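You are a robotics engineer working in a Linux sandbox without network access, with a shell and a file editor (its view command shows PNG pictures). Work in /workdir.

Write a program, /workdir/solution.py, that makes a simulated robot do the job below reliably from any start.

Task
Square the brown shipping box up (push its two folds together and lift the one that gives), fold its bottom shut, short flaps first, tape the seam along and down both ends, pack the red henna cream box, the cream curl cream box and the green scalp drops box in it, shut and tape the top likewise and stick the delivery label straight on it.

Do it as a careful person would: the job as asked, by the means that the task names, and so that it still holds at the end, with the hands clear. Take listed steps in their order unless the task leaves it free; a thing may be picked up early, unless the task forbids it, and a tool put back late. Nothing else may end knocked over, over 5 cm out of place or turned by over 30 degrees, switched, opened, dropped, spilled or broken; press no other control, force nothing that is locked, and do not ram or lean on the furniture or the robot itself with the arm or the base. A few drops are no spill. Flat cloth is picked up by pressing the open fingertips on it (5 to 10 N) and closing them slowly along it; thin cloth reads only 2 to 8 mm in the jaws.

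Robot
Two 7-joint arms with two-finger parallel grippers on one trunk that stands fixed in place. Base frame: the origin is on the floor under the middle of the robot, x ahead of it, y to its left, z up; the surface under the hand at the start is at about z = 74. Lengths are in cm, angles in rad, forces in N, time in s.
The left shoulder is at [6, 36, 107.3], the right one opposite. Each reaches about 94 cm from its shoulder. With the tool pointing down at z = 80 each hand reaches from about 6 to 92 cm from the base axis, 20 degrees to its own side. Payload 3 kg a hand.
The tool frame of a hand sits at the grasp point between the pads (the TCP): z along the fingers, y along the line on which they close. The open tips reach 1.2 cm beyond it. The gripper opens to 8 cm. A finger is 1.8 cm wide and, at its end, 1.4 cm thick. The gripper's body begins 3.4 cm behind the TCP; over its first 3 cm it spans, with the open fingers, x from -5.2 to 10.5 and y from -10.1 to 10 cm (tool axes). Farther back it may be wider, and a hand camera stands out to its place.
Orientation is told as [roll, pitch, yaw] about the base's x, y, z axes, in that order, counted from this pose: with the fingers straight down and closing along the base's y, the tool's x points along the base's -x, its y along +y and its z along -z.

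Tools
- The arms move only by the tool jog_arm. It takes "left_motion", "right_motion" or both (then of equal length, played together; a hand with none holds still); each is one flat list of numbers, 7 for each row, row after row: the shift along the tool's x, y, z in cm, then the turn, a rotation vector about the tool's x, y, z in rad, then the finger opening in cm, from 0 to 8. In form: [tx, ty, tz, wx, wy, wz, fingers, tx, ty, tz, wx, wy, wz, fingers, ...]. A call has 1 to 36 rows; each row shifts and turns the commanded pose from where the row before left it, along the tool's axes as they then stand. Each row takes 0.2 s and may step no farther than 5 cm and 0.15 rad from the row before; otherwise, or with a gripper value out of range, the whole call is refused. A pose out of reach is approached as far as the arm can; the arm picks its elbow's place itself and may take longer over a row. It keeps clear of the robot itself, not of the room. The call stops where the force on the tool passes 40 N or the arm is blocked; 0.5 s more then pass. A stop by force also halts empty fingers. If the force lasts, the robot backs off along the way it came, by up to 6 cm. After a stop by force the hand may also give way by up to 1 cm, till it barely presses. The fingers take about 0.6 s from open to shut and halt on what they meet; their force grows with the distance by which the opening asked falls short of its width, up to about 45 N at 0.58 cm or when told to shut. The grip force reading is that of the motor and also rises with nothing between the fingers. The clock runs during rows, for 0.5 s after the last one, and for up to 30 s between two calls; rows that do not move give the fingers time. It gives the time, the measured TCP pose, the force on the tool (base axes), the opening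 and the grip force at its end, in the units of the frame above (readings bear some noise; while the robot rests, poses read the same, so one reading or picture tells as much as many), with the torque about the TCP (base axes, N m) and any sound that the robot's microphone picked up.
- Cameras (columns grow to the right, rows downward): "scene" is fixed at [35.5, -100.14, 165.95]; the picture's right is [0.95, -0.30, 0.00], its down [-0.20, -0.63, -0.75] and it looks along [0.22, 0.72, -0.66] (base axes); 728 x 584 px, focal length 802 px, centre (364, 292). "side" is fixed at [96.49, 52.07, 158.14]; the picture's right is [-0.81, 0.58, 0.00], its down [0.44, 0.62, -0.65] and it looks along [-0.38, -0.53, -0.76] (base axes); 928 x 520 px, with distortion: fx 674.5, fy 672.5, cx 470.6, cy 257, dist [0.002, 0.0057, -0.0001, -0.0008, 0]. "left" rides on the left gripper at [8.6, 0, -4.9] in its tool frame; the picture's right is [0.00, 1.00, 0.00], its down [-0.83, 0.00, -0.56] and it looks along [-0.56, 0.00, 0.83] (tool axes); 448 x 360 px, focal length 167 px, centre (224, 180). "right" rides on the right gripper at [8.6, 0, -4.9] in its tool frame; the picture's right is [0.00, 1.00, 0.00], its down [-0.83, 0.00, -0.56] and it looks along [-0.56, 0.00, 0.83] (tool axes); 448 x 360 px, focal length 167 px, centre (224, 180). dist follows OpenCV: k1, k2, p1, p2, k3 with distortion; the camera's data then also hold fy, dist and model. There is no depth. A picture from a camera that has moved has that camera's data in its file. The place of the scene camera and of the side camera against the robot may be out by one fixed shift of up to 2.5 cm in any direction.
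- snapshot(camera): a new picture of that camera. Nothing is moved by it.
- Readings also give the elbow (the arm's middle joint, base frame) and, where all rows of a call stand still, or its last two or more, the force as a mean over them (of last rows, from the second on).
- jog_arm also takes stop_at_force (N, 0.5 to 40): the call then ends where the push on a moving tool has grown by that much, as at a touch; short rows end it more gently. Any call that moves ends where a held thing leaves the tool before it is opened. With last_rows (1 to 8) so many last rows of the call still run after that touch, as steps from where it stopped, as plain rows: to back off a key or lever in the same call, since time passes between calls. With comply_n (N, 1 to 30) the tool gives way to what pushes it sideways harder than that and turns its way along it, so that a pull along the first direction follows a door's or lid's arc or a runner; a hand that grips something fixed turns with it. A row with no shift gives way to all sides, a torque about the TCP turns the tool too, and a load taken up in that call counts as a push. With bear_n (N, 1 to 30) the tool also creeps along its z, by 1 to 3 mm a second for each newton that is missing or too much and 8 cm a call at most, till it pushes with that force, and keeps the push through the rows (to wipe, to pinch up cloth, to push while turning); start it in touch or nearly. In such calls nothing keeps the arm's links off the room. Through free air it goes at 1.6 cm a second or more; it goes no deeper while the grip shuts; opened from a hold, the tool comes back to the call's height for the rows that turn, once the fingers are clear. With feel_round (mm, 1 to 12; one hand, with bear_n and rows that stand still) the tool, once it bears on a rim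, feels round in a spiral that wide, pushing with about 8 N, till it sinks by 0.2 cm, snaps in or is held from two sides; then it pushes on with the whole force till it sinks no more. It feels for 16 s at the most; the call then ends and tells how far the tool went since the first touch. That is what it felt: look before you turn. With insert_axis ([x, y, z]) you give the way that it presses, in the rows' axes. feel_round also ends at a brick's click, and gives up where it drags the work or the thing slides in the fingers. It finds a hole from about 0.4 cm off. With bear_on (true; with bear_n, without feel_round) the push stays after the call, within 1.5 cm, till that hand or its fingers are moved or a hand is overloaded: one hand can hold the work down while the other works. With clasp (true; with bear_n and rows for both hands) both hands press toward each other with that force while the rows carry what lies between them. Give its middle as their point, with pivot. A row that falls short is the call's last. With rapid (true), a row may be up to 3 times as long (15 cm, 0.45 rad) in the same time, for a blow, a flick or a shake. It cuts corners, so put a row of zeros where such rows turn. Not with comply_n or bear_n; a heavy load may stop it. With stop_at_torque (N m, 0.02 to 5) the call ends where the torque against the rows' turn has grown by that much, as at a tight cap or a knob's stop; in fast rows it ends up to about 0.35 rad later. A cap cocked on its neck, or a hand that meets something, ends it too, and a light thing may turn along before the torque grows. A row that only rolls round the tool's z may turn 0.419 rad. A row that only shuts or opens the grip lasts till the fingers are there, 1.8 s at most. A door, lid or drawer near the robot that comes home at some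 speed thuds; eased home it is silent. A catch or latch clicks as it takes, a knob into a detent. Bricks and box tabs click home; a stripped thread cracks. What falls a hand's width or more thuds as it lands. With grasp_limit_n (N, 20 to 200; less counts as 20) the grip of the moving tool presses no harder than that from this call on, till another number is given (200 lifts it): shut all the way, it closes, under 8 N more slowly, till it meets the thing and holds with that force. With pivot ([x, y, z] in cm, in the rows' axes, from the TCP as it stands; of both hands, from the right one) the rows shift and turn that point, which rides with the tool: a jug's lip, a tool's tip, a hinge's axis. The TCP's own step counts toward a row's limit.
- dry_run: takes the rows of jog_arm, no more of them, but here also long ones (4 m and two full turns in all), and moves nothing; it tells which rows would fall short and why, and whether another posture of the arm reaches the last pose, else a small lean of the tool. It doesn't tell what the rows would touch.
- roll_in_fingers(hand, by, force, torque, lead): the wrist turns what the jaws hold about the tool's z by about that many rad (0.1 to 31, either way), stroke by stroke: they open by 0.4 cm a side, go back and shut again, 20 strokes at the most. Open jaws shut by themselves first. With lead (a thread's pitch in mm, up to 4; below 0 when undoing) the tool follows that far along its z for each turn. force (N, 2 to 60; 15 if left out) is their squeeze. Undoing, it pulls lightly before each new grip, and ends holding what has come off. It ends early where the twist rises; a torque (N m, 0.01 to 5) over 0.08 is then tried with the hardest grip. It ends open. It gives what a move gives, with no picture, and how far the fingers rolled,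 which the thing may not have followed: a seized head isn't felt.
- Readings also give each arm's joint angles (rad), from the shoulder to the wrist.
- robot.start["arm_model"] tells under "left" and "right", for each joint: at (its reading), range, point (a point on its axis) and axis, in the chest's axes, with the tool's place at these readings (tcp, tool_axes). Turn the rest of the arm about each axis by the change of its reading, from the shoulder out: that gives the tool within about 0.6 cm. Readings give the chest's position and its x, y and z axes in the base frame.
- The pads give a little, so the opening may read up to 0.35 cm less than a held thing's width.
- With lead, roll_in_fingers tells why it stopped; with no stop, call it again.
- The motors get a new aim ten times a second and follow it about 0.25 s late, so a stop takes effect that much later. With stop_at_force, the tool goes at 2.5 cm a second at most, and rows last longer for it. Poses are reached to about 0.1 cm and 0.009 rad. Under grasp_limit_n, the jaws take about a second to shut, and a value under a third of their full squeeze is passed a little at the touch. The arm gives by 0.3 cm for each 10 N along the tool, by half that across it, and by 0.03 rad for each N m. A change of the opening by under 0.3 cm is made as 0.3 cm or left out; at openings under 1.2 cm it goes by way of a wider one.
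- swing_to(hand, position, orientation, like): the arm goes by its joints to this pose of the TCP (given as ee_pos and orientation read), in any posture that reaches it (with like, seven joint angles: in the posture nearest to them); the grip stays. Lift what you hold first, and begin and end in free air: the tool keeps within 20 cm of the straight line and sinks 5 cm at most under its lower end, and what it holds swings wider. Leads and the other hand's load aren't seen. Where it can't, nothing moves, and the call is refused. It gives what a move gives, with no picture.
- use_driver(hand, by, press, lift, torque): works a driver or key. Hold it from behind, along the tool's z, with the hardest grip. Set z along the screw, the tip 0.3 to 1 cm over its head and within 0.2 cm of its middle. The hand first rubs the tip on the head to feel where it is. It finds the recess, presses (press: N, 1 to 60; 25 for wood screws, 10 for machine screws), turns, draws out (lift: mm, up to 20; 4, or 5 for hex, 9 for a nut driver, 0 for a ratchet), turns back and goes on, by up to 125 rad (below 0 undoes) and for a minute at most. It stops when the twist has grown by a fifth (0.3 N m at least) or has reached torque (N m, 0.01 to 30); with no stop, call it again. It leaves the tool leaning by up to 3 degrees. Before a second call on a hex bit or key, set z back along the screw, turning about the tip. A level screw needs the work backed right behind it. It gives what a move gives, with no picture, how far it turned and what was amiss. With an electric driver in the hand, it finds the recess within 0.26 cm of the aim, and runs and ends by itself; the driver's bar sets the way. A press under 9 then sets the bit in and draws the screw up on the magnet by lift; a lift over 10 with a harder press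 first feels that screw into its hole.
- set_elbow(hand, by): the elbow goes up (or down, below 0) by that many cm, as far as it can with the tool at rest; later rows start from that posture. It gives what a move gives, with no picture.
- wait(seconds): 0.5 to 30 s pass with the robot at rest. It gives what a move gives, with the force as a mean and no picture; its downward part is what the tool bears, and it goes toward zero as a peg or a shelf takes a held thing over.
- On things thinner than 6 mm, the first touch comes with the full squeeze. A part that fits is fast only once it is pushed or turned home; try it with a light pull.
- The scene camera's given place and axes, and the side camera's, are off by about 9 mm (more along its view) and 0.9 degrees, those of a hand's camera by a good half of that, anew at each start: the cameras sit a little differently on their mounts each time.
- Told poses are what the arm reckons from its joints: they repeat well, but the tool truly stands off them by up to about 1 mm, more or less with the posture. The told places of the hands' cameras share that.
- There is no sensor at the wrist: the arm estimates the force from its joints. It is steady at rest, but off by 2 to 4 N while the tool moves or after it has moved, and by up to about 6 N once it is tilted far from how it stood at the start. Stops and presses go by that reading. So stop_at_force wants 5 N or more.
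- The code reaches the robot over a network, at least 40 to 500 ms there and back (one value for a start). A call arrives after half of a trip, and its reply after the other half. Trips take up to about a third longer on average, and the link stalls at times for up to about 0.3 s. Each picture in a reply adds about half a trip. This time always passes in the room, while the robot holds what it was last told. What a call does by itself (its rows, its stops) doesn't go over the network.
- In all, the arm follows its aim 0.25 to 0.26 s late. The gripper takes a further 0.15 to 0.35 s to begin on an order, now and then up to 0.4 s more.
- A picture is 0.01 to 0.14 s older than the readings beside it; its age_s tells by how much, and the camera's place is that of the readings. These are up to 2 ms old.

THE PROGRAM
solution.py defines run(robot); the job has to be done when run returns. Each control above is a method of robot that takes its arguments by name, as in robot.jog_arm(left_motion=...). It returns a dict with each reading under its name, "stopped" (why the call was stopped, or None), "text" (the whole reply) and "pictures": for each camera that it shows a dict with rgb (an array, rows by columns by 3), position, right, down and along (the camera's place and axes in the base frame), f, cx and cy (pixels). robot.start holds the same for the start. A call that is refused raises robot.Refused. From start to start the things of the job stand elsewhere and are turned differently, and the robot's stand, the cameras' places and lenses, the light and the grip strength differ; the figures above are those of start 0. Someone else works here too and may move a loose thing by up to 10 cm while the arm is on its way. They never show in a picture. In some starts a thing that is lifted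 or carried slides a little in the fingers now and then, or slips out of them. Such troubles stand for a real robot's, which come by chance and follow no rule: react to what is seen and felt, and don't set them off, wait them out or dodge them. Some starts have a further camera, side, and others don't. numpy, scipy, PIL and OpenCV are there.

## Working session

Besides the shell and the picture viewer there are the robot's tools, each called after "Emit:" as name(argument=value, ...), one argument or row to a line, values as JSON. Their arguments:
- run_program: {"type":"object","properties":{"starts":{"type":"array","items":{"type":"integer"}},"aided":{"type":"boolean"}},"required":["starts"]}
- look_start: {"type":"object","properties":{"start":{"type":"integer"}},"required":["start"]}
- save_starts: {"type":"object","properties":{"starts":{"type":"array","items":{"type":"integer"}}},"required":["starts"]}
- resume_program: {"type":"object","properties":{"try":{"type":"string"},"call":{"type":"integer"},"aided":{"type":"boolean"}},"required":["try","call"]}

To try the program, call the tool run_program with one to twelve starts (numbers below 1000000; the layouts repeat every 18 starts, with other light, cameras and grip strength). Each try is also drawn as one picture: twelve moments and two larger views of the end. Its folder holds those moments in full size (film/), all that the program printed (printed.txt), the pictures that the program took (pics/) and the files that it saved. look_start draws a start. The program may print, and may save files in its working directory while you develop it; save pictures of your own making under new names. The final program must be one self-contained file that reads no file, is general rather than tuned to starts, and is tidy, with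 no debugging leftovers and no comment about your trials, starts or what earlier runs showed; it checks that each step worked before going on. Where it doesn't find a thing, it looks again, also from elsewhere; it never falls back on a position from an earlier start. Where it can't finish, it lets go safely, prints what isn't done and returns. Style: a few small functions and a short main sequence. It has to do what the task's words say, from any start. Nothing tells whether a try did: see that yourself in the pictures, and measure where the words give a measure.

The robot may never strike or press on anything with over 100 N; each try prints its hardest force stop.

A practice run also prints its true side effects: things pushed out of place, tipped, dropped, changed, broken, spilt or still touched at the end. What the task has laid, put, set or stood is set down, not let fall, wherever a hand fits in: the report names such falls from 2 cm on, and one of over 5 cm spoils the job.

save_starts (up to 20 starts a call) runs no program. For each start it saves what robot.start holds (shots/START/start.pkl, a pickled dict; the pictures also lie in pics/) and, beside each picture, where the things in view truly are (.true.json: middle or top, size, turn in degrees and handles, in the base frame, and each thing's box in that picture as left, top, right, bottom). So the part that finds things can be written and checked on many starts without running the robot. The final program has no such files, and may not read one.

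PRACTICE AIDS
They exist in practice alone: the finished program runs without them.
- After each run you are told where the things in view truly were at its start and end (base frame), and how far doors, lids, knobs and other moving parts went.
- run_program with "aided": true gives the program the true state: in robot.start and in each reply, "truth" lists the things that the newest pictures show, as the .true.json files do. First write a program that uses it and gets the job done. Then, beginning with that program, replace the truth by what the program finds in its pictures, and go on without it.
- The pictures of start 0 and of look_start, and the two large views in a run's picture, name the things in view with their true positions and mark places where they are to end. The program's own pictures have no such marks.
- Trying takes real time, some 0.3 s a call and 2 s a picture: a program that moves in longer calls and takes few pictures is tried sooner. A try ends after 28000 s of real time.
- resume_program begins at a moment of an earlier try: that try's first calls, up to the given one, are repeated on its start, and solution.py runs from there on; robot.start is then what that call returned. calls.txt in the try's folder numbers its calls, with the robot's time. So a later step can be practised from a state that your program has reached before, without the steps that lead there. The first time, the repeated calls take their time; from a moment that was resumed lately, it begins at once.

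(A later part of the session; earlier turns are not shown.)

```bash
cd /workdir; cat src/e_steps.py src/g_main.py dev.py build.sh
```

```text
# ---------------------------------------------------------------- finding things

SURVEY = [((48, 25, 108, 0), (48, -48, 108, 0)), ((54, 12, 101, 80), (60, -30, 101, -80)), ((54, 0, 104, 0), (58, -40, 104, 0)),
          ((60, 12, 100, -90), (60, -42, 100, 90)), ((56, 8, 98, -170), (58, -33, 98, 170))]


def tour(bot, lift):
    """Pictures of the table from a round of poses, as (hand, picture)."""
    pictures = []
    for poses in SURVEY:
        bot.go(*[bot.above(hand, vec(x, y, z + lift), yaw, 8) for hand, (x, y, z, yaw) in zip(HANDS, poses)], step=4.5)
        pictures += [(hand, bot.picture(hand)) for hand in HANDS]
    return pictures


def guess(views, name, near=None):
    """A rough pose of a thing. Trouble if nothing looks like it."""
    pose, score = search(views, *PATTERNS[name], near)
    if score < .25:
        raise Trouble(f"the {name} was not found")
    return orient_flat(views, pose) if name == "flat" else pose


def survey(bot):
    """Finds everything on the table, calibrates the hand cameras on it and chooses where to work."""
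    pictures = tour(bot, 4 * bot.attempt)
    bot.colour = {hand: table_colour([picture for side, picture in pictures if side == hand]) for hand in HANDS}
    views = [View(hand, picture, bot.colour[hand], bot.mount[hand]) for hand, picture in pictures]
    poses, qualities = fit(views, [MODELS[name] for name in PATTERNS], [guess(views, name) for name in PATTERNS], calibrate=True)
    if qualities.min() < .4:
        raise Trouble("not everything on the table was recognised")
    bot.place = dict(zip(PATTERNS, poses))
    map_room(bot, views)
    bot.work = choose_work_place(bot)


def find(bot, name, views):
    """Updates the place of a thing from new views. Tells by how much it has shifted."""
    before = bot.place[name]
    (pose,), (quality,) = fit(views, [MODELS[name]], [before])
    if quality < .55:
        (pose,), (quality,) = fit(views, [MODELS[name]], [guess(views, name, before)], (16, 9, 5, 3, 2))
    if quality < .35:
        raise Trouble(f"the {name} is not where it was")
    bot.place[name] = pose
    return norm(pose[:2] - before[:2]) + abs(wrap(pose[2] - before[2], 0, 180)) / 10


def find_again(bot, names):
    """Looks for things all over the table."""
    views = [View(hand, picture, bot.colour[hand], bot.mount[hand]) for hand, picture in tour(bot, 6)]
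    for name in names:
        bot.place[name] = guess(views, name)
        find(bot, name, views)


def close_in(bot, name, stance, heights):
    """Comes down over a thing by stages and looks at each, starting anew if the thing has been moved.

    stance gives (position, yaw, gap) for each hand that is to work on the thing.
    """
    for _ in range(5):
        bot.go(**{hand: [bot.raised(hand, position[2] + heights[0])] for hand, (position, _, _) in stance().items()})
        for height in heights:
            routes = {hand: bot.above(hand, position + (0, 0, height), *rest) for hand, (position, *rest) in stance().items()}
            bot.go(**routes)
            if find(bot, name, bot.look(*routes)) > 1.5:
                break
        else:
            return {hand: (position, down(yaw), gap) for hand, (position, yaw, gap) in stance().items()}
    raise Trouble(f"the {name} does not stay in its place")


# ---------------------------------------------------------------- making room

def slide(bot, hand, name, plan, spot, gap, force, heights):
    """Presses the fingertips on a spot of a thing and slides it through the poses that plan gives."""
    def pressing(pose, turn):
        return Frame(*pose, TABLE).world(spot) + (0, 0, 1.7), pose[2] + turn, gap

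    middle = plan()[:, 2].mean()
    turn = wrap(middle + 90, WRIST[hand], 180) - middle
    bot.go(**{hand: [close_in(bot, name, lambda: {hand: pressing(bot.place[name], turn)}, heights)[hand]]}, step=2)
    path = plan()
    bot.go(**{hand: [grip(gap)] * 6}, bear_n=force)
    height = bot.aim[hand][0][2]
    route = [(vec(*position[:2], height), down(yaw), gap) for position, yaw, _ in (pressing(pose, turn) for pose in path)]
    bot.go(**{hand: route}, step=1.5, turn=5, bear_n=force)
    bot.place[name] = path[-1]
    bot.go(**{hand: [bot.raised(hand, height + heights[0])]})
    bot.take_pose(hand)
    find(bot, name, bot.look(hand))


def holding_carton(name, pose, depth):
    """Where the left hand holds a carton at a pose, with its grasp point at a depth under the top."""
    return Frame(*pose, TABLE).world((GRIP_OFFSET, 0, CARTONS[name][2] - depth)), pose[2], CARTONS[name][1] + 1.7


def pick(bot, name, depth):
    """Takes a carton with the left hand and lifts it."""
    _, width, height = CARTONS[name]
    for _ in range(3):
        if not choose_grasp(bot, name)[1]:
            slide(bot, "left", name, lambda: choose_nudge(bot, name), (0, 0, height), 4, 6, (14, 7))
        yaw = choose_grasp(bot, name)[0][2]
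        grasp = close_in(bot, name, lambda: {"left": holding_carton(
            name, turned(bot.place[name], wrap(bot.place[name][2], yaw, 180)), depth)}, (16, 7.5))["left"]
        if choose_grasp(bot, name)[1]:
            break
    bot.go([(grasp[0] + (0, 0, depth + 2), *grasp[1:])], step=2.5)
    if bot.go([grasp], stop_at_force=7):
        raise Trouble(f"the fingers did not pass the {name} carton")
    bot.go([grip(0)] * 3, grasp_limit_n=20)
    if abs(bot.read("left", "finger_gap") - width) > .6:
        raise Trouble(f"the {name} carton was not gripped")
    bot.holding = name
    bot.go([bot.raised("left", TABLE + 14)], step=2.5)


def release(bot, hand, gap):
    bot.holding = None
    bot.go(**{hand: [grip(gap)] * 3})


def park(bot, name, zone):
    """Sets a carton aside."""
    bot.go(right=bot.above("right", HOME["right"], 0))
    pick(bot, name, .9)
    pose = choose_parking(bot, name, zone)
    position, yaw, gap = holding_carton(name, pose, .9)
    bot.go(bot.above("left", position + (0, 0, 12), yaw) + [(position + (0, 0, 2.5), None, None)], step=3)
    bot.go([(position, None, None)], stop_at_force=6)
    release(bot, "left", gap)
    bot.place[name] = pose
    bot.go([bot.raised("left", TABLE + 18)])
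    find(bot, name, bot.look("left"))


def make_room(bot):
    """Sets the cartons that are in the way aside and slides the flat box to where it can be squared up."""
    if bot.attempt:
        find_again(bot, ["flat", *CARTONS])
    for _ in range(8):
        path = choose_flat_path(bot)
        zone = work_zone(bot, path)
        in_way = [name for name in CARTONS if crowding(clearance(zone), bot.place[name], carton_print(name), .7)]
        if in_way:
            park(bot, max(in_way, key=lambda name: bot.place[name][1] + 99 * choose_grasp(bot, name)[1]), zone)
        elif norm((path[-1] - path[0]) * (1, 1, .3)) > 1.8:
            bot.go(bot.above("left", HOME["left"], 0))
            slide(bot, "right", "flat", lambda: choose_flat_path(bot), (3, 0, 1.4), 8, 12, (24, 14))
        else:
            return
    raise Trouble("the flat box could not be brought into place")


# ---------------------------------------------------------------- squaring up

def square_up(bot):
    """Pushes the folds together, lifts the one that gives, and bends a short flap in to keep the box open."""
    def stance():
        flat = Frame(*bot.place["flat"], TABLE)
        return {hand: (flat.world((-22.5 * SIDE[hand], 0, 1.5)), flat.yaw + 90 - 90 * SIDE[hand], 5) for hand in HANDS}

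    def pushing(side, angle, push):
        sin, cos = np.sin(np.radians(angle)), np.cos(np.radians(angle))
        if side > 0:
            return flat(-20.5 - max(.8 - push, 5.2 - (5 * cos - .3) / max(sin, .1)), 0, 1.5)
        return flat(4.35 + 17 * cos - push, 0, max(1.5, .9 + 17 * sin - max(angle - 50, 0) / 40))

    bot.go(**{hand: [waypoint] for hand, waypoint in close_in(bot, "flat", stance, (24, 16)).items()}, step=1.5)
    flat = Frame(*bot.place["flat"], TABLE)
    bot.both(pushing, [(0, 1.15)], step=.5)
    bot.both(pushing, [(8, 1.1), (14, .7), (20, .4), (30, .2), (40, .1)] + [(angle, 0) for angle in range(50, 91, 10)], step=.8)
    bot.go(right=[flat(4.15, 0, 13.7)], step=.5)
    bot.go([flat(-29, 0, 2), flat(-33.5, 0, 10), flat(-34, -10.1, 10, down(90), 0), flat(-33.3, -10.1, 6)])
    bot.go([flat(-29.8, -10.6, 6), flat(-27.8, -10.1, 6), flat(-26.1, -9.6, 6)], step=.7)
    bot.go([flat(-33, -10.1, 6)], step=1.5)
    bot.go([flat(-34, -10, 27)], [flat(5.5, 0, 15), flat(10, 0, 27)], step=2)
    bot.place["tube"] = vec(*bot.place.pop("flat"), 82)


def stand_up(bot):
    """Takes the open box by a bottom flap and stands it on its top flaps."""
    find_box(bot, "tube")
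    *pose, angle = bot.place["tube"]
    if angle < 62:
        raise Trouble("the box did not stay open")
    tube, lean = Frame(*pose, TABLE), 8.6 * np.cos(np.radians(angle))
    middle, rise = tube.world((lean - 8.5, 0, 0))[:2], 8.6 * np.sin(np.radians(angle))

    def carrying(centre, yaw, height, pitch, back=0., gap=None):
        return Frame(*centre, yaw, TABLE + height)(*rx(-pitch) @ vec(lean, -11.55 - back, rise), rx(90 - pitch) @ down(), gap)

    bot.go([grip(6)], bot.above("right", HOME["right"], 0))
    ready = carrying(middle, tube.yaw, rise + 12, 0, 4)[0]
    bot.swing("left", ready, tube.axes @ rx(65) @ down(), [1.1, .3, .05, 2.3, -1.8, 1.1, 1.05])
    bot.go([carrying(middle, tube.yaw, rise + .5, 0, 5), carrying(middle, tube.yaw, rise + .5, 0)], step=2.5)
    bot.go([grip(0)] * 3, grasp_limit_n=200)
    if not .1 < bot.read("left", "finger_gap") < .7:
        raise Trouble("the flap was not gripped")
    bot.holding = "box"
    upright = bot.work[:2] + ((rz(FOLD_YAW) - tube.axes) @ (lean, rise, 0))[:2]
    bot.go([carrying(middle, tube.yaw, 14.5, 12), carrying(.7 * middle + .3 * upright, tube.yaw, 21, 45),
            carrying(upright, tube.yaw, 22, 90), carrying(bot.work[:2], FOLD_YAW, 22, 90), carrying(bot.work[:2], FOLD_YAW, 16.5, 90)],
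           step=2.5, turn=7)
    bot.go([carrying(bot.work[:2], FOLD_YAW, 13.4, 90)], stop_at_force=7)
    release(bot, "left", 3)
    bot.go([bot.raised("left", TABLE + 38)])
    del bot.place["tube"]
    bot.place["box"], bot.rim = vec(*bot.work[:2], FOLD_YAW, .25), TABLE + FLAP + HEIGHT


# ---------------------------------------------------------------- the job

def let_go(bot):
    """Sets down what is held and takes the hands clear."""
    bot.holding = None
    bot.go(*[[grip(8)] * 3 + [bot.raised(hand, TABLE + 32)] for hand in HANDS], step=2)
    bot.home(*HANDS)


STEPS = [("finding the things", survey), ("making room", make_room), ("squaring up", square_up), ("standing the box", stand_up),
         ("the short bottom flaps", fold_short_flaps), ("the long bottom flaps", fold_long_flaps), ("taping the bottom", tape),
         ("turning the box over", turn_over),
         *[(f"packing the {name} carton", lambda bot, name=name: pack_carton(bot, name)) for name in SLOTS],
         ("the short top flaps", fold_short_flaps), ("the long top flaps", fold_long_flaps), ("taping the top", tape),
         ("the label", stick_label)]


def run(robot):
    bot = Bot(robot)
    for number, (_, step) in enumerate(STEPS):
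        step(bot)


# ================= dev harness
import pickle, os, time, traceback, json
CFG = %CFG%
LOG = open('log.txt', 'a', buffering=1); TRUTH = {}; NOTES = []; N = [0]; BOT = [None]
def fm(v, n=1): return ','.join('0' if abs(x) < .5 * 10 ** -n else '%.*f' % (n, x) for x in np.atleast_1d(v))
def log(*a): print(*a, file=LOG)
def brief(T):
    o = {}
    for n, t in T.items():
        if 'now' in t:
            k = ''.join(w[0] for w in n.split()[1:])
            if k == 'bw': o['W'] = 180 - t['now']
            elif k[1] == 'w': o['W'] = t['now']
            elif abs(t['now']) > 1.5 and not (k[1] == 'b' and abs(t['now'] - 90) < 1): o[k[:2]] = t['now']
    s = ' '.join('%s=%.0f' % kv for kv in sorted(o.items()))
    if 'box' in T: b = T['box']; s += f" B {fm(b['centre'])} y{b['yaw']:.0f} t{b['tilt']}"
    return s
class Spy:
    def __init__(s, r): s.r, s.start, s.Refused, s.lastb, s.seen = r, r.start, r.Refused, '', []
    def __getattr__(s, name):
        def call(**kw):
            R = getattr(s.r, name)(**kw); N[0] += 1
            T = {t['name'].replace('brown shipping box', 'box'): t for t in R.get('truth') or []}
            for t in T.values(): t['n'] = N[0]
            TRUTH.update(T)
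            fr = [f for f in traceback.extract_stack()[:-1] if f.name not in ('go', 'both', 'look', 'picture', '<listcomp>', 'swing', 'home', 'wait', 'release')][-1]
            t = f"#{N[0]} {fr.name}:{fr.lineno} {name[:4]} {kw.get('camera', '')}"
            if 'left_ee_pos' in R:
                for h in HANDS:
                    if h + '_motion' in kw or kw.get('hand') == h:
                        t += f" |{h[0]} {fm(R[h + '_ee_pos'])} e {fm(np.array(R[h + '_ee_pos']) - BOT[0].aim[h][0]) if name == 'jog_arm' else ''} F {fm(R[h + '_force'], 0)} g{R[h + '_finger_gap']:.1f}"
                        if CFG.get('q') or 'out of reach' in R['text']: t += ' q' + fm(R[h + '_joint angles'])
                ex = [l for l in R['text'].split('\n') if not l.startswith(('t:', 'left_', 'right_', 'chest', 'stops so far', 'left joints', 'right joints')) and l not in s.seen and not (l.startswith('hardest') and s.seen.append(l))]
                if ex: t += ' !! ' + ' '.join(ex).replace('the force on the tool', 'F').split('; the commanded')[0][:260]
            b = brief(T)
            if b and b != s.lastb: t += ' || ' + b; s.lastb = b
            log(t); return R
        return call
def true_pose(name):
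    T = TRUTH
    try:
        if name == 'flat':
            a, b = [vec(*T[k]['centre'][:2]) for k in ('box left wall', 'box back wall')]; d = (b - a) / norm(b - a)
            return vec(*a + 12 * d, np.degrees(np.arctan2(d[1], d[0])))
        if name == 'gun':
            g = T['red tape gun']; return vec(*(vec(*g['centre']) + rz(g['yaw']) @ vec(-5.36, -1.67, 0))[:2], g['yaw'])
        if name in ('box', 'tube'):
            f, k = vec(*T['box']['centre']), vec(*T['box back wall']['centre']); W = 180 - T['box back wall']['now']; y = T['box']['yaw']
            if name == 'tube': return vec(*(f + rz(y) @ vec(8.5, 0, 0))[:2], y, W)
            y = wrap(y, 0, 180); d = (k - f) @ rz(y)
            return vec(*(f + k)[:2] / 2, y, d[0] / d[1])
        t = T[dict(red='red henna cream box', cream='cream curl cream box', green='green scalp drops box', label='delivery label')[name]]
        return vec(*t['centre'][:2], t['yaw'] + 90)
    except KeyError: return None
def err(name, p):
    t = true_pose(name)
    return '' if t is None else 'err ' + fm([*(p - t)[:2], wrap(p[2] - t[2], 0, 180), *(p[3:len(t)] - t[3:])], 2)
_View = View
class View(_View):
    def __init__(s, hand, picture, table, mount): _View.__init__(s, hand, picture, table, mount); s.raw = (hand, picture, table, mount.copy())
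def note(bot, tag, views):
    pickle.dump(dict(tag=tag, n=N[0], views=[v.raw for v in views], truth=dict(TRUTH), place={k: np.array(v) for k, v in bot.place.items()}, rim=bot.rim,
                     aim=dict(bot.aim), pose={h: bot.pose(h) for h in HANDS}, true={k: true_pose(k) for k in ('box', 'tube', 'gun', 'label')}), open('n%03d_%s.pkl' % (N[0], tag), 'wb'))
_fit = fit
def fit(views, models, guesses, *a, **k):
    t = time.process_time(); P, Q = _fit(views, models, guesses, *a, **k)
    for m, p, q in zip(models, P, Q):
        n = [k for k in MODELS if MODELS[k] is m]
        log('    fit', *n, fm(p), 'q%.2f' % q, err(n[0], p) if n else '', 't%.1f' % (time.process_time() - t))
    if k.get('calibrate'): note(BOT[0], 'survey', views)
    return P, Q
if 'measure_box' not in globals() or CFG.get('truth'):
    def measure_box(bot, name, state, views):
        if min(TRUTH.get(k, {}).get('n', 0) for k in ('box', 'box back wall')) < N[0] - 1:
            for cam in ('side', 'scene'):
                try: bot.robot.snapshot(camera=cam)
                except bot.robot.Refused: pass
        note(bot, 'box_' + state, views); bot.place[name] = true_pose(name); log('    TRUE', state, fm(bot.place[name], 2))
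def run(robot):
    bot = BOT[0] = Bot(Spy(robot)) if 'left_ee_pos' in robot.start else None
    first = 0
    if CFG.get('resume') and robot.start.get('t', 1) > 0:
        d, first = CFG['resume']; bot = BOT[0] = Bot.__new__(Bot)
        state, N[0], T = pickle.load(open(f'/workdir/runs/{d}/state{first}.pkl', 'rb')); bot.__dict__.update(state); bot.robot = Spy(robot); TRUTH.update(T)
    for k in range(first, CFG.get('last', len(STEPS) - 1) + 1):
        pickle.dump(({a: b for a, b in bot.__dict__.items() if a != 'robot'}, N[0], TRUTH), open(f'state{k}.pkl', 'wb'))
        log(f"== {k} {STEPS[k][0]} call {N[0]} t {bot.reply['t']:.0f}")
        try: (attempt if 'attempt' in globals() and not CFG.get('once') else lambda b, s: s(b))(bot, STEPS[k][1])
        except Exception as e:
            log(' <- '.join(f'{f.name}:{f.lineno}' for f in traceback.extract_tb(e.__traceback__)[::-1]), repr(e)); print('FAILED', k, STEPS[k][0], 'call', N[0], repr(e)[:150])
            for c in ('scene', 'side'):
                try: bot.robot.snapshot(camera=c)
                except Exception: pass
            return
        if k == 0: log('    work', fm(bot.work))
    print('done', N[0], bot.reply['t'])
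#!/bin/bash
# build.sh            -> final solution ; build.sh "dict(...)" -> with dev harness
cd /workdir; cat src/*.py > solution.py
if [ -n "$1" ]; then python3 - "$1" <<'P'
import sys
open('/workdir/solution.py','a').write(open('/workdir/dev.py').read().replace('%CFG%',sys.argv[1]))
P
fi
cd /tmp && python3 -c "exec(open('/workdir/solution.py').read())" && wc -l /workdir/solution.py
```

```bash
cd /workdir; cat src/f_box.py
```

```text
# ---------------------------------------------------------------- folding and moving the standing box

def watch(bot, centre, height):
    """Views of a place from both sides."""
    bot.go(*[[bot.raised(hand, height - 4)] for hand in HANDS])
    bot.go(*[bot.above(hand, vec(centre[0] - 3, centre[1] + 21.5 * SIDE[hand], height), -83 * SIDE[hand])[:1]
             + [(vec(centre[0] - 3, centre[1] + 21.5 * SIDE[hand], height), rz(-83 * SIDE[hand]) @ ry(-22) @ down(), 8)]
             for hand in HANDS])
    return bot.look(*HANDS)


def find_box(bot, state):
    name = "tube" if state == "tube" else "box"
    centre = Frame(*bot.place[name][:3]).world((-8.5 * (state == "tube"), 0, 0))
    views = watch(bot, centre, (TABLE + 18 if state == "tube" else bot.rim) + 18.5)
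    measure_box(bot, name, state, views)
    return None if state == "tube" else Frame(*bot.place["box"][:3], bot.rim)


def fold_short_flaps(bot):
    """Each hand bends a short flap well past level, so that it stays down."""
    box = find_box(bot, "open")
    skew = bot.place["box"][3]

    def tucking(side, inward, height, shear=0., gap=8):
        stagger = 2.6 * skew * np.clip(1.2 - inward / 5, 0, 1)
        return box(-side * (END + 5.52 - inward + stagger), -side * (2.6 - 4 * skew * shear), height,
                   ry(-8 * side) @ down(-90 * side), gap)

    bot.both(tucking, [(-1.5, 12.5), (-1.5, 5.75)])
    bot.both(tucking, [(.3, 5.75), (2.6, 5), (4.3, 3.85, .1), (5.5, 2.55, .3), (6.1, 1.45, .5), (6.3, .75, .7), (6.3, 0, .7),
                       (6.3, -1.35, .4), (6.3, -2.6)], step=.7)
    bot.both(tucking, [(6.3, -2.6, 0, gap) for gap in np.linspace(7, 2.6, 6)])
    bot.wait(2)
    bot.both(tucking, [(6.3, -2.6, 0, 6), (6.3, 3.5), (3, 12.5)])


def fold_long_flaps(bot):
    """The hands press both long flaps down at once, so that the box stays in place."""
    box = find_box(bot, "tucked")

    def pressing(side, inward, height):
        return box.tip((0, side * (WALL - inward), height), rx(-35 * side) @ down(-90 * side), (-.9, 0, 1.2), 8)

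    bot.both(pressing, [(-7, 12), (-2.5, 7)])
    if bot.both(pressing, [(.3, 7), (3, 6.3), (4.7, 5), (5.5, 3), (5.7, 1.8)], step=1, stop_at_force=20):
        raise Trouble("the long flaps jammed")
    bot.both(pressing, [(5.7, 1.25)], step=.5)
    bot.wait(3)
    bot.both(pressing, [(4, 4), (0, 8), (-6, 10)])


def shift_box(bot, goal, state):
    """Takes the box between the fingertips and slides it to a goal.

    The fingers slip along the walls, so it is moved across its length, turned, and moved across again.
    """
    def clasping(side, x, y, yaw, out=-.1, lift=0.):
        return Frame(x, y, yaw, bot.rim).tip((0, side * (8.85 + out), lift - 3), ry(15) @ rx(-47 * side) @ down(-90 * side),
                                             (-.9, 0, 1.2), 5)

    start = bot.place["box"][:3]
    across = np.c_[rz(start[2])[:2, 1], rz(goal[2])[:2, 1]]
    first, last = np.linalg.solve(across.T @ across + .02 * np.eye(2), across.T @ (goal - start)[:2])
    pivot = start[:2] + first * across[:, 0]
    end = vec(*pivot + last * across[:, 1], goal[2])
    bot.both(clasping, [(*start, 9, 12), (*start, 3.5, 3), (*start, 2)])
    bot.both(clasping, [start], step=.5)
    bot.both(clasping, [(*pivot, yaw) for yaw in np.linspace(start[2], goal[2], 7)] + [end], step=2, turn=6)
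    bot.both(clasping, [(*end, 2.5), (*end, 5, 6), (*end, 9, 12)])
    bot.place["box"][:3] = end


def bring_box(bot, goal, state, within=(3, 5)):
    """Looks at the box and shifts it till it stands at the goal. Gives its frame."""
    for _ in range(4):
        box = find_box(bot, state)
        if norm(box.origin[:2] - goal[:2]) < within[0] and abs(box.yaw - goal[2]) < within[1]:
            return box
        shift_box(bot, goal, state)
    raise Trouble("the box could not be brought into place")


def roll(bot, grasp, yaw, corners, goal):
    """Clasps the long walls at a point and rolls the box over its end by a quarter turn. Gives the point's new place."""
    def clasping(side, point, angle, out=-.45):
        return Frame(*point[:2], yaw, point[2]).tip((0, side * (8.85 + out), 0), ry(angle - 90) @ rx(-73 * side) @ down(90 * side),
                                                    (.9, 0, 1.2), 5)

    def carried(angle, gap):
        return vec(*grasp[:2] + (goal - grasp[:2]) * angle / 90, TABLE + gap - (corners @ ry(angle).T)[:, 2].min()), angle

    end = carried(90, 0)[0]
    bot.both(clasping, [(grasp + (0, 0, 3), 0, 4), (grasp, 0, 1.5)])
    bot.both(clasping, [(grasp, 0)], step=.5)
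    bot.both(clasping, [carried(angle, 1.5) for angle in range(0, 91, 15)], step=2, turn=6)
    bot.both(clasping, [(end, 90)], step=.5)
    bot.both(clasping, [(end, 90, 2), (end + (0, 0, 5), 90, 4)])
    return end


def turn_over(bot):
    """Stands the box on its taped bottom by two quarter turns."""
    box = bring_box(bot, bot.work, "shut")
    grasp, shift = box.world((0, 0, -5.05)), 2.5 * box.axes[:, 0]
    for hand, like in zip(HANDS, ([0, .7, .4, 2.1, 1.9, 1.1, -1], [-.3, .5, .1, 2.3, 1.7, 1.4, -1])):
        side = SIDE[hand]
        bot.swing(hand, *box.tip((0, side * 17, 7), ry(-60) @ rx(-73 * side) @ down(90 * side), (.9, 0, 1.2))[:2], like)
    grasp = roll(bot, grasp, box.yaw, block((-12.4, 12.4), (0,), (5.4, -13.6)), bot.work[:2] + shift[:2])
    roll(bot, grasp - shift, box.yaw, block((7.9, -11.1), (0,), (-12.4, 12.4)), bot.work[:2])
    bot.go(*[[(bot.aim[hand][0] + (0, 8 * SIDE[hand], 10), None, 8)] for hand in HANDS])
    bot.home(*HANDS)
    bot.place["box"], bot.rim = vec(*bot.work[:2], box.yaw, 0), TABLE + HEIGHT


# ---------------------------------------------------------------- taping

ROLLER = vec(-19.5, -3.4, 0)            # in the tool frame, with the gun in the hand


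def take_gun(bot):
    def stance():
        return {"right": (vec(*bot.place["gun"][:2], TABLE + 2.9), wrap(bot.place["gun"][2], WRIST["right"]), 6)}

    grasp = close_in(bot, "gun", stance, (22, 9))["right"]
    bot.go(right=[(grasp[0] + (0, 0, 3.5), *grasp[1:])], step=2.5)
    if bot.go(right=[grasp], stop_at_force=8):
        raise Trouble("the fingers did not pass the tape gun's handle")
    bot.go(right=[grip(0)] * 3, grasp_limit_n=200)
    if not 1.7 < bot.read("right", "finger_gap") < 2.6:
        raise Trouble("the tape gun was not gripped")
    bot.holding = "gun"
    note(bot, "gun", bot.look("right"))
    bot.go(right=[bot.raised("right", TABLE + 14)], step=2.5)


def put_gun_back(bot):
    place, yaw = vec(*bot.place["gun"][:2], TABLE + 2.9), bot.place["gun"][2]
    bot.go(right=[(vec(58, -52, 104), down(), None), (place + (0, 0, 12), down(yaw), None), (place + (0, 0, 3), None, None)])
    bot.go(right=[(place, None, None)], stop_at_force=8)
    release(bot, "right", 6)
    bot.go(right=[bot.raised("right", TABLE + 22)])


def tape(bot):
    """The left hand holds the flaps shut while the gun runs up the far end, along the seam and down the near end."""
    def rolling(*steps):
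        return [box.tip((x, y, z), ry(-lean - 90) @ rx(-90), ROLLER)
                for x, z, lean, y in ((*step, 0)[:4] for step in steps)]

    box = bring_box(bot, turned(bot.work, TAPE_YAW), "ajar")
    bot.home(*HANDS)
    take_gun(bot)
    bot.go([box(-9, 10, 14, ry(-8) @ down(), 8), box(-9, 0, 12), box(-9, 0, 7)], [(vec(58, -52, 104), down(), None)])
    bot.go([box(-9, 0, .9)], step=1)
    bot.go(right=rolling((0, 0, 15, -24), (8, 4, 20, -10), (15.5, 3, 18), (15, -4.4, 3)), step=3, turn=7)
    note(bot, "gun", bot.look("right"))
    bot.go(right=rolling((12.1, -4.4, 0)), step=.7)
    bot.go(right=rolling((12.1, 1, 0), (11.7, 1.4, 3), (10, 1.4, 5), (2.5, 1.4, 5)), step=1)
    aside = rx(-17) @ down(-90)
    bot.go([box(-9, 0, 5), box(-9, 12, 8, rx(-15) @ down(-45)), box(-2, 10, 5, aside), box(-1, 7.6, 2.5)])
    bot.go([box(-1, 7.6, .95)], step=.5)
    bot.go(right=rolling((-6, 1.4, 8), (-12.4, 1.4, 8), (-13, 1.15, 10), (-13.2, .7, 18), (-13.1, .2, 32), (-12.8, -.3, 48),
                         (-12.6, -1.2, 60), (-12.5, -4.4, 60)), step=1, turn=7)
    bot.go(right=rolling((-14, -4.4, 57), (-16, -4.4, 50), (-18, -4.4, 43), (-19, -2.5, 35), (-19, 3, 20)), step=1, turn=7)
    note(bot, "gun", bot.look("right"))
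    bot.go([box(-1, 10, 8), box(-1, 20, 16)], rolling((-10, 3, 15, -22)), step=3)
    put_gun_back(bot)
    check_tape(bot, box)


def check_tape(bot, box):
    bot.go([box(-12, 8, 16, down(-45)), box(-22, 2, 8, down(-30))])
    note(bot, "tape", bot.look("left"))
    bot.go([box(-12, 8, 16, down(-45)), box(-2, 16, 16, down(-90))], [box(10, -22, 12, down(60)), box(18, -7, 8, down(135))])
    note(bot, "tape", bot.look("right"))
    bot.go(right=[box(10, -22, 12, down(60))])


# ---------------------------------------------------------------- packing and labelling

# Where each carton goes: along the box, its roll, and the height of what it is laid on, from the rim.
SLOTS = {"green": (-3.1, 14, -9.75), "cream": (2.1, -4, -9.2), "red": (0, 0, -6)}


def pack_carton(bot, name):
    """Lays a carton across the box, between the short flaps' reach."""
    (_, width, height), (x, roll_angle, floor), depth = CARTONS[name], SLOTS[name], .5
    box = bring_box(bot, turned(bot.work, PACK_YAW), "open")
    bot.go(right=bot.above("right", HOME["right"], 0))
    pick(bot, name, depth)
    tilted, level_axes = ry(roll_angle) @ down(-90), down(-90)
    middle = vec(x, 0, floor + (height * tilted[2, 2] * -1 + width * abs(tilted[2, 1])) / 2)
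    x, y, z = middle + tilted @ vec(-GRIP_OFFSET, 0, depth - height / 2)
    bot.go([bot.raised("left", bot.rim + 15)])
    bot.go(bot.above("left", box.world((0, y, 15)), box.yaw - 90) + [box(0, y, 7)])
    bot.go([box(0, y, 2), box(.6 * x, y, z + 4.5, tilted), box(x, y, z + 2.5)], step=1.5)
    bot.go([box(x, y, z)], stop_at_force=7)
    if bot.aim["left"][0][2] > bot.rim + z + 2:
        raise Trouble(f"the {name} carton did not go in")
    release(bot, "left", width + .9)
    del bot.place[name]
    bot.go([box(.8 * x, y, z + 3.5), box(0, y, 3, level_axes), box(0, y, 13)], step=1.5)
    note(bot, "packed", bot.look("left"))


def take_label(bot):
    """Pinches the end of the label that overhangs the feeder and lifts it off."""
    def pinching(x, height, gap=None):
        return Frame(*bot.place["label"], TABLE + 7.5).tip((x - 5.7, 0, height), ry(-50) @ down(-90), (0, 0, 1.2), gap)

    bot.go([Frame(*bot.place["label"], TABLE + 7.5)(-12, -4, 18, down(-90), 4)], bot.above("right", HOME["right"], 0))
    for _ in range(3):
        bot.go([pinching(-1, 9)])
        if find(bot, "label", bot.look("left")) < 1:
            break
    bot.go([pinching(-1, .3), pinching(1.7, .3)], step=1.5)
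    bot.go([pinching(1.7, .5, 2), pinching(1.7, .9, 0), grip(0), grip(0)], grasp_limit_n=200)
    bot.go([pinching(1.7, 3), pinching(1.7, 8), pinching(0, 15)], step=1)
    note(bot, "label", bot.look("left"))


def stick_label(bot):
    """Lays the label along one half of the top, far end first, and rubs it on."""
    def laying(x, height, pitch, gap=None):
        return box.tip((x, LABEL_Y, height + .3), ry(pitch - 90) @ down(-90), (0, 0, 1.2), gap)

    box = bring_box(bot, choose_label_place(bot), "shut")
    take_label(bot)
    bot.go([laying(-1, 14, 50), laying(-.9, 8, 35)], step=3)
    bot.go([laying(*step) for step in ((-.8, 6.8, 36), (-1.9, 5.5, 45), (-2.6, 4, 52), (-3, 2.4, 58), (-3.2, 2, 64))], step=.7)
    bot.go([grip(2)] * 5)
    bot.go([laying(-5.5, 2.3, 64), laying(-8, 4, 64), laying(-10, 8, 64)], step=1)
    bot.go([box(0, LABEL_Y, 9, down(), 3.5)])
    note(bot, "label", bot.look("left"))
    for x in (0, 2.3, 4.6, -2.3, -4.6):
        bot.go([box(x, LABEL_Y, 2.3)])
        bot.go([box(x, LABEL_Y, .3)], stop_at_force=7)
        bot.go([box(x, LABEL_Y, 2.8)])
    find_box(bot, "shut")


LABEL_Y = -4.1
```

```bash
cd /workdir; for s in 0 5 13; do echo "--- $s"; grep -n "==" runs/051_start$s/log.txt; tail -14 runs/051_start$s/log.txt | cut -c1-260; done; echo; tail -22 runs/050_start0/log.txt | cut -c1-260
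```

```text
--- 0
1:== 0 finding the things call 0 t 0
24:== 1 making room call 15 t 19
57:== 2 squaring up call 41 t 87
#46 close_in:611 jog_  |l 57.4,-0.3,91.5 e 0.1,-0.1,0 F -2,0,0 g5.0 |r 56.6,-45.3,91.6 e 0,0,0.1 F 0,1,0 g5.0
#47 close_in:612 snap left
#48 close_in:612 snap right
    fit flat 56.9,-22.7,-90.9 q0.62 err -0.11,0.10,-0.06 t0.0
#49 square_up:717 jog_  |l 57.4,-0.2,75.5 e 0.1,0,0 F -1,1,0 g5.0 |r 56.5,-45.2,75.7 e -0.1,0,0.2 F 0,1,0 g5.0
#50 square_up:719 jog_  |l 57.6,-1.4,75.5 e 0.4,1.2,0 F -3,26,8 g5.0 |r 56.5,-44.1,75.8 e -0.1,-1.2,0.2 F 2,-24,-1 g5.0 || W=2 B 57.3,-14.2,74.2 y-91 t0
#51 square_up:720 jog_  |l 57.5,3.2,75.5 e 0.1,0.1,0 F -2,5,3 g5.0 |r 56.8,-27.9,91.0 e -0.1,-0.1,0.1 F -1,-3,2 g5.0 || W=88 B 57.1,-14.2,74.2 y-91 t0
#52 square_up:720 jog_  |l 57.4,3.4,75.5 e 0.1,0.1,0 F -2,4,2 g5.0 |r 56.8,-27.2,91.1 e 0,-0.1,0.2 F -1,-2,2 g5.0 || W=90 B 57.1,-14.4,74.5 y-91 t2
#53 square_up:721 jog_  |r 56.9,-27.0,88.2 e 0,-0.1,0.5 F 1,-4,6 g5.0 || W=93 B 57.1,-14.5,74.2 y-91 t0
#54 square_up:722 jog_  |l 47.4,10.7,80.0 e 0.1,-0.1,0 F -1,0,1 g0.0 || W=93 B 57.0,-14.1,74.2 y-91 t0
#55 square_up:723 jog_  |l 47.4,5.6,79.9 e -0.3,2.1,-0.1 F -4,4,2 g0.0 !! stopped in row 12 (right hand): F passed its limit at 42 N (the readings are from after the stop) || W=89 lb=12 B 57.2,-14.7,74.2 y-88 t0
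go:149 <- square_up:723 <- <lambda>:1115 <- run:1115 Trouble('stopped in row 12 (right hand): the force on the tool passed its limit at 42 N (the readings are from after the stop); the commanded pose is now the measured one')
#56 run:1119 snap scene || W=90 lb=12 B 57.2,-14.7,74.2 y-88 t0
#57 run:1119 snap side || W=90 lb=12 B 57.2,-14.8,74.2 y-88 t0
--- 5
1:== 0 finding the things call 0 t 0
24:== 1 making room call 15 t 19
    fit red 52.0,20.5,-89.8 q1.00 err -0.04,-0.09,0.24 t0.0
#31 make_room:696 jog_  |l 48.0,25.0,108.0 e 0,0,0 F 0,-1,1 g6.9
#32 close_in:608 jog_  |r 48.0,-48.0,108.0 e 0,0,0 F 0,1,-1 g8.0
#33 close_in:611 jog_  |r 61.2,-28.9,101.1 e 0,-0.1,0 F -0,1,-1 g8.0
#34 close_in:612 snap right
    fit flat 61.2,-25.8,-89.5 q0.80 err 0.12,0.02,-0.06 t0.0
#35 close_in:611 jog_  |r 61.2,-28.9,91.2 e 0,-0.1,0.1 F -1,2,2 g8.0
#36 close_in:612 snap right
    fit flat 61.3,-25.7,-89.4 q0.64 err 0.15,0.06,0.08 t0.0
#37 slide:628 jog_  |r 61.2,-28.9,77.2 e -0.1,-0.1,0 F 0,0,-0 g8.0
#38 slide:630 jog_  |r 61.2,-28.9,76.6 e -0.1,-0.2,-0.5 F 0,1,0 g8.0 !! stopped in row 3 (right hand): F passed its limit at 40 N (the readings are from after the stop)
go:149 <- slide:630 <- make_room:697 <- <lambda>:1115 <- run:1115 Trouble('stopped in row 3 (right hand): the force on the tool passed its limit at 40 N (the readings are from after the stop); the commanded pose is now the measured one')
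#39 run:1119 snap scene
#40 run:1119 snap side
--- 13
1:== 0 finding the things call 0 t 0
24:== 1 making room call 15 t 13
86:== 2 squaring up call 63 t 101
#68 close_in:611 jog_  |l 49.0,-6.3,91.5 e 0,0,0 F 0,-1,0 g5.0 |r 58.8,-50.3,91.4 e -0.1,-0.1,-0.1 F -0,2,1 g5.0
#69 close_in:612 snap left
#70 close_in:612 snap right
    fit flat 53.9,-28.2,-77.3 q0.64 err -0.07,0.15,-0.31 t0.0
#71 square_up:717 jog_  |l 49.0,-6.3,75.5 e 0,0,0 F 0,0,1 g5.0 |r 58.8,-50.2,75.5 e -0.1,0,0 F 0,0,1 g5.0
#72 square_up:719 jog_  |l 49.5,-7.5,75.5 e 0,1.1,0 F -10,30,10 g5.0 |r 58.4,-49.2,75.8 e 0,-1.3,0.3 F 5,-28,0 g5.0 || W=3 B 52.2,-20.1,74.2 y-78 t0
#73 square_up:720 jog_  |l 48.3,-3.0,75.7 e 0,0.1,0.2 F -1,4,4 g5.0 |r 55.1,-33.2,91.0 e 0,0,0.1 F 0,-1,1 g5.0 || W=89 B 52.1,-20.0,74.2 y-77 t0
#74 square_up:720 jog_  |l 48.2,-2.8,75.5 e 0,0.1,0 F -2,2,2 g5.0 |r 54.9,-32.6,91.0 e 0,-0.1,0.1 F 0,-2,0 g5.0 || W=90 B 52.1,-20.1,74.4 y-77 t1
#75 square_up:721 jog_  |r 54.9,-32.4,88.2 e 0.1,-0.1,0.5 F -1,-3,11 g5.0 || W=93 B 52.2,-20.1,74.2 y-78 t0
#76 square_up:722 jog_  |l 36.8,2.0,80.0 e 0,0,0 F -0,0,-1 g0.0 || W=92 B 52.0,-19.6,74.2 y-78 t0
#77 square_up:723 jog_  |l 37.3,-2.4,79.6 e -1.5,2.5,-0.4 F -5,4,3 g0.0 !! stopped in row 12 (right hand): F passed its limit at 42 N (the readings are from after the stop) || W=87 lb=11 B 51.4,-19.8,74.2 y-74 t0
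go:149 <- square_up:723 <- <lambda>:1115 <- run:1115 Trouble('stopped in row 12 (right hand): the force on the tool passed its limit at 42 N (the readings are from after the stop); the commanded pose is now the measured one')
#78 run:1119 snap scene || W=88 lb=12 B 51.4,-19.8,74.2 y-74 t0
#79 run:1119 snap side

#50 square_up:714 jog_  |l 57.5,-1.4,75.5 e 0.2,1.2,0 F -4,29,6 g5.0 |r 56.1,-44.1,75.2 e -0.1,-1.2,-0.3 F -1,-27,0 g5.0 || W=2 B 57.3,-14.2,74.2 y-92 t0
#51 square_up:715 jog_  |l 57.6,3.4,75.6 e 0.2,0.3,0.1 F -1,10,7 g5.0 |r 56.8,-27.9,90.7 e 0.1,-0.1,-0.2 F -1,-5,5 g5.0 || W=87 B 57.2,-13.7,74.2 y-92 t0
#52 square_up:715 jog_  |l 57.6,3.6,75.6 e 0.1,0.3,0.1 F -3,9,5 g5.0 |r 56.8,-27.1,90.8 e 0.1,0,-0.1 F 0,-4,6 g5.0 || W=90 B 57.2,-13.8,74.2 y-91 t0
#53 square_up:716 jog_  |r 56.8,-27.0,90.8 e 0.1,-0.2,3.8 F 1,-1,3 g5.0 !! stopped in row 1 (right hand): F changed by as much as was asked
#54 square_up:718 jog_  |l 47.6,10.8,80.0 e 0,-0.1,0 F 0,0,0 g0.0 |r 56.8,-27.0,90.7 e 0,0,0.2 F 2,0,10 g5.0
#55 square_up:720 jog_  |l 47.9,3.7,79.8 e 0,0.1,-0.2 F -4,5,-1 g0.0 || W=92 bb=-4 lb=54 B 57.3,-13.9,74.6 y-92 t2
#56 square_up:721 jog_  |l 47.6,10.4,80.0 e 0.1,-0.1,0 F -1,0,0 g0.0 || W=81 fb=-2 lb=25 lt=2 B 57.5,-11.1,74.2 y-93 t1
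#57 square_up:722 jog_  |l 47.7,11.3,101.0 e 0,-0.2,0 F -1,-1,0 g0.0 |r 56.4,-32.8,100.9 e -0.1,-0.1,-0.1 F 1,0,-1 g5.0 || W=76 fb=-4 lb=25 B 57.5,-11.1,74.4 y-93 t2
== 3 standing the box call 57 t 127
#58 watch:757 jog_  |l 47.8,11.3,106.5 e 0,-0.2,0 F 0,1,-1 g0.0 |r 56.4,-32.8,106.3 e -0.1,-0.1,-0.2 F 0,2,2 g5.0
#59 watch:758 jog_  |l 54.0,7.0,110.5 e 0,-0.3,0 F -2,2,0 g7.9 |r 53.9,-35.8,110.4 e -0.1,0,-0.1 F 1,1,0 g8.0 || W=76 lb=25 B 57.5,-11.1,74.4 y-93 t2
#60 watch:761 snap left
#61 watch:761 snap right
    TRUE tube 57.06,-19.59,-93.00,75.90
#62 stand_up:736 jog_  |l 54.0,7.0,110.5 e 0,-0.3,0 F -3,1,0 g6.0 |r 47.9,-48.1,107.9 e -0.1,-0.1,-0.1 F 1,3,2 g8.0
#63 stand_up:738 swin  |l 41.7,-14.5,102.7 e  F -2,2,-3 g6.0 || W=76 fb=-4 lb=25 B 57.5,-11.1,74.4 y-93 t2
#64 stand_up:739 jog_  |l 45.7,-14.6,91.2 e 0,0.1,0 F -3,4,-2 g6.0
#65 stand_up:740 jog_  |l 45.8,-14.6,91.3 e 0.1,0.1,0.1 F -2,4,0 g0.3 || W=76 bb=2 fb=-4 lb=25 B 57.5,-11.1,74.4 y-93 t2
#66 stand_up:744 jog_  |l 65.2,-15.6,106.6 e 9.7,-7.3,4.1 F -1,2,-0 g0.3 q0.7,1.0,0.2,0.5,-0.2,1.6,-0.9 !! left hand out of reach, approached as far as the arm can: row 16 (row 16: the arm is stretched; short by 0.5 cm and 0.035 rad) || W=75 bb=-3 fb=-5 lb=25 
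go:149 <- stand_up:744 <- <lambda>:1108 <- run:1108 Trouble('a pose is out of reach')
#67 run:1112 snap scene
#68 run:1112 snap side || W=75 bb=-3 fb=-5 lb=25 B 49.4,-10.5,92.9 y-93 t84
```

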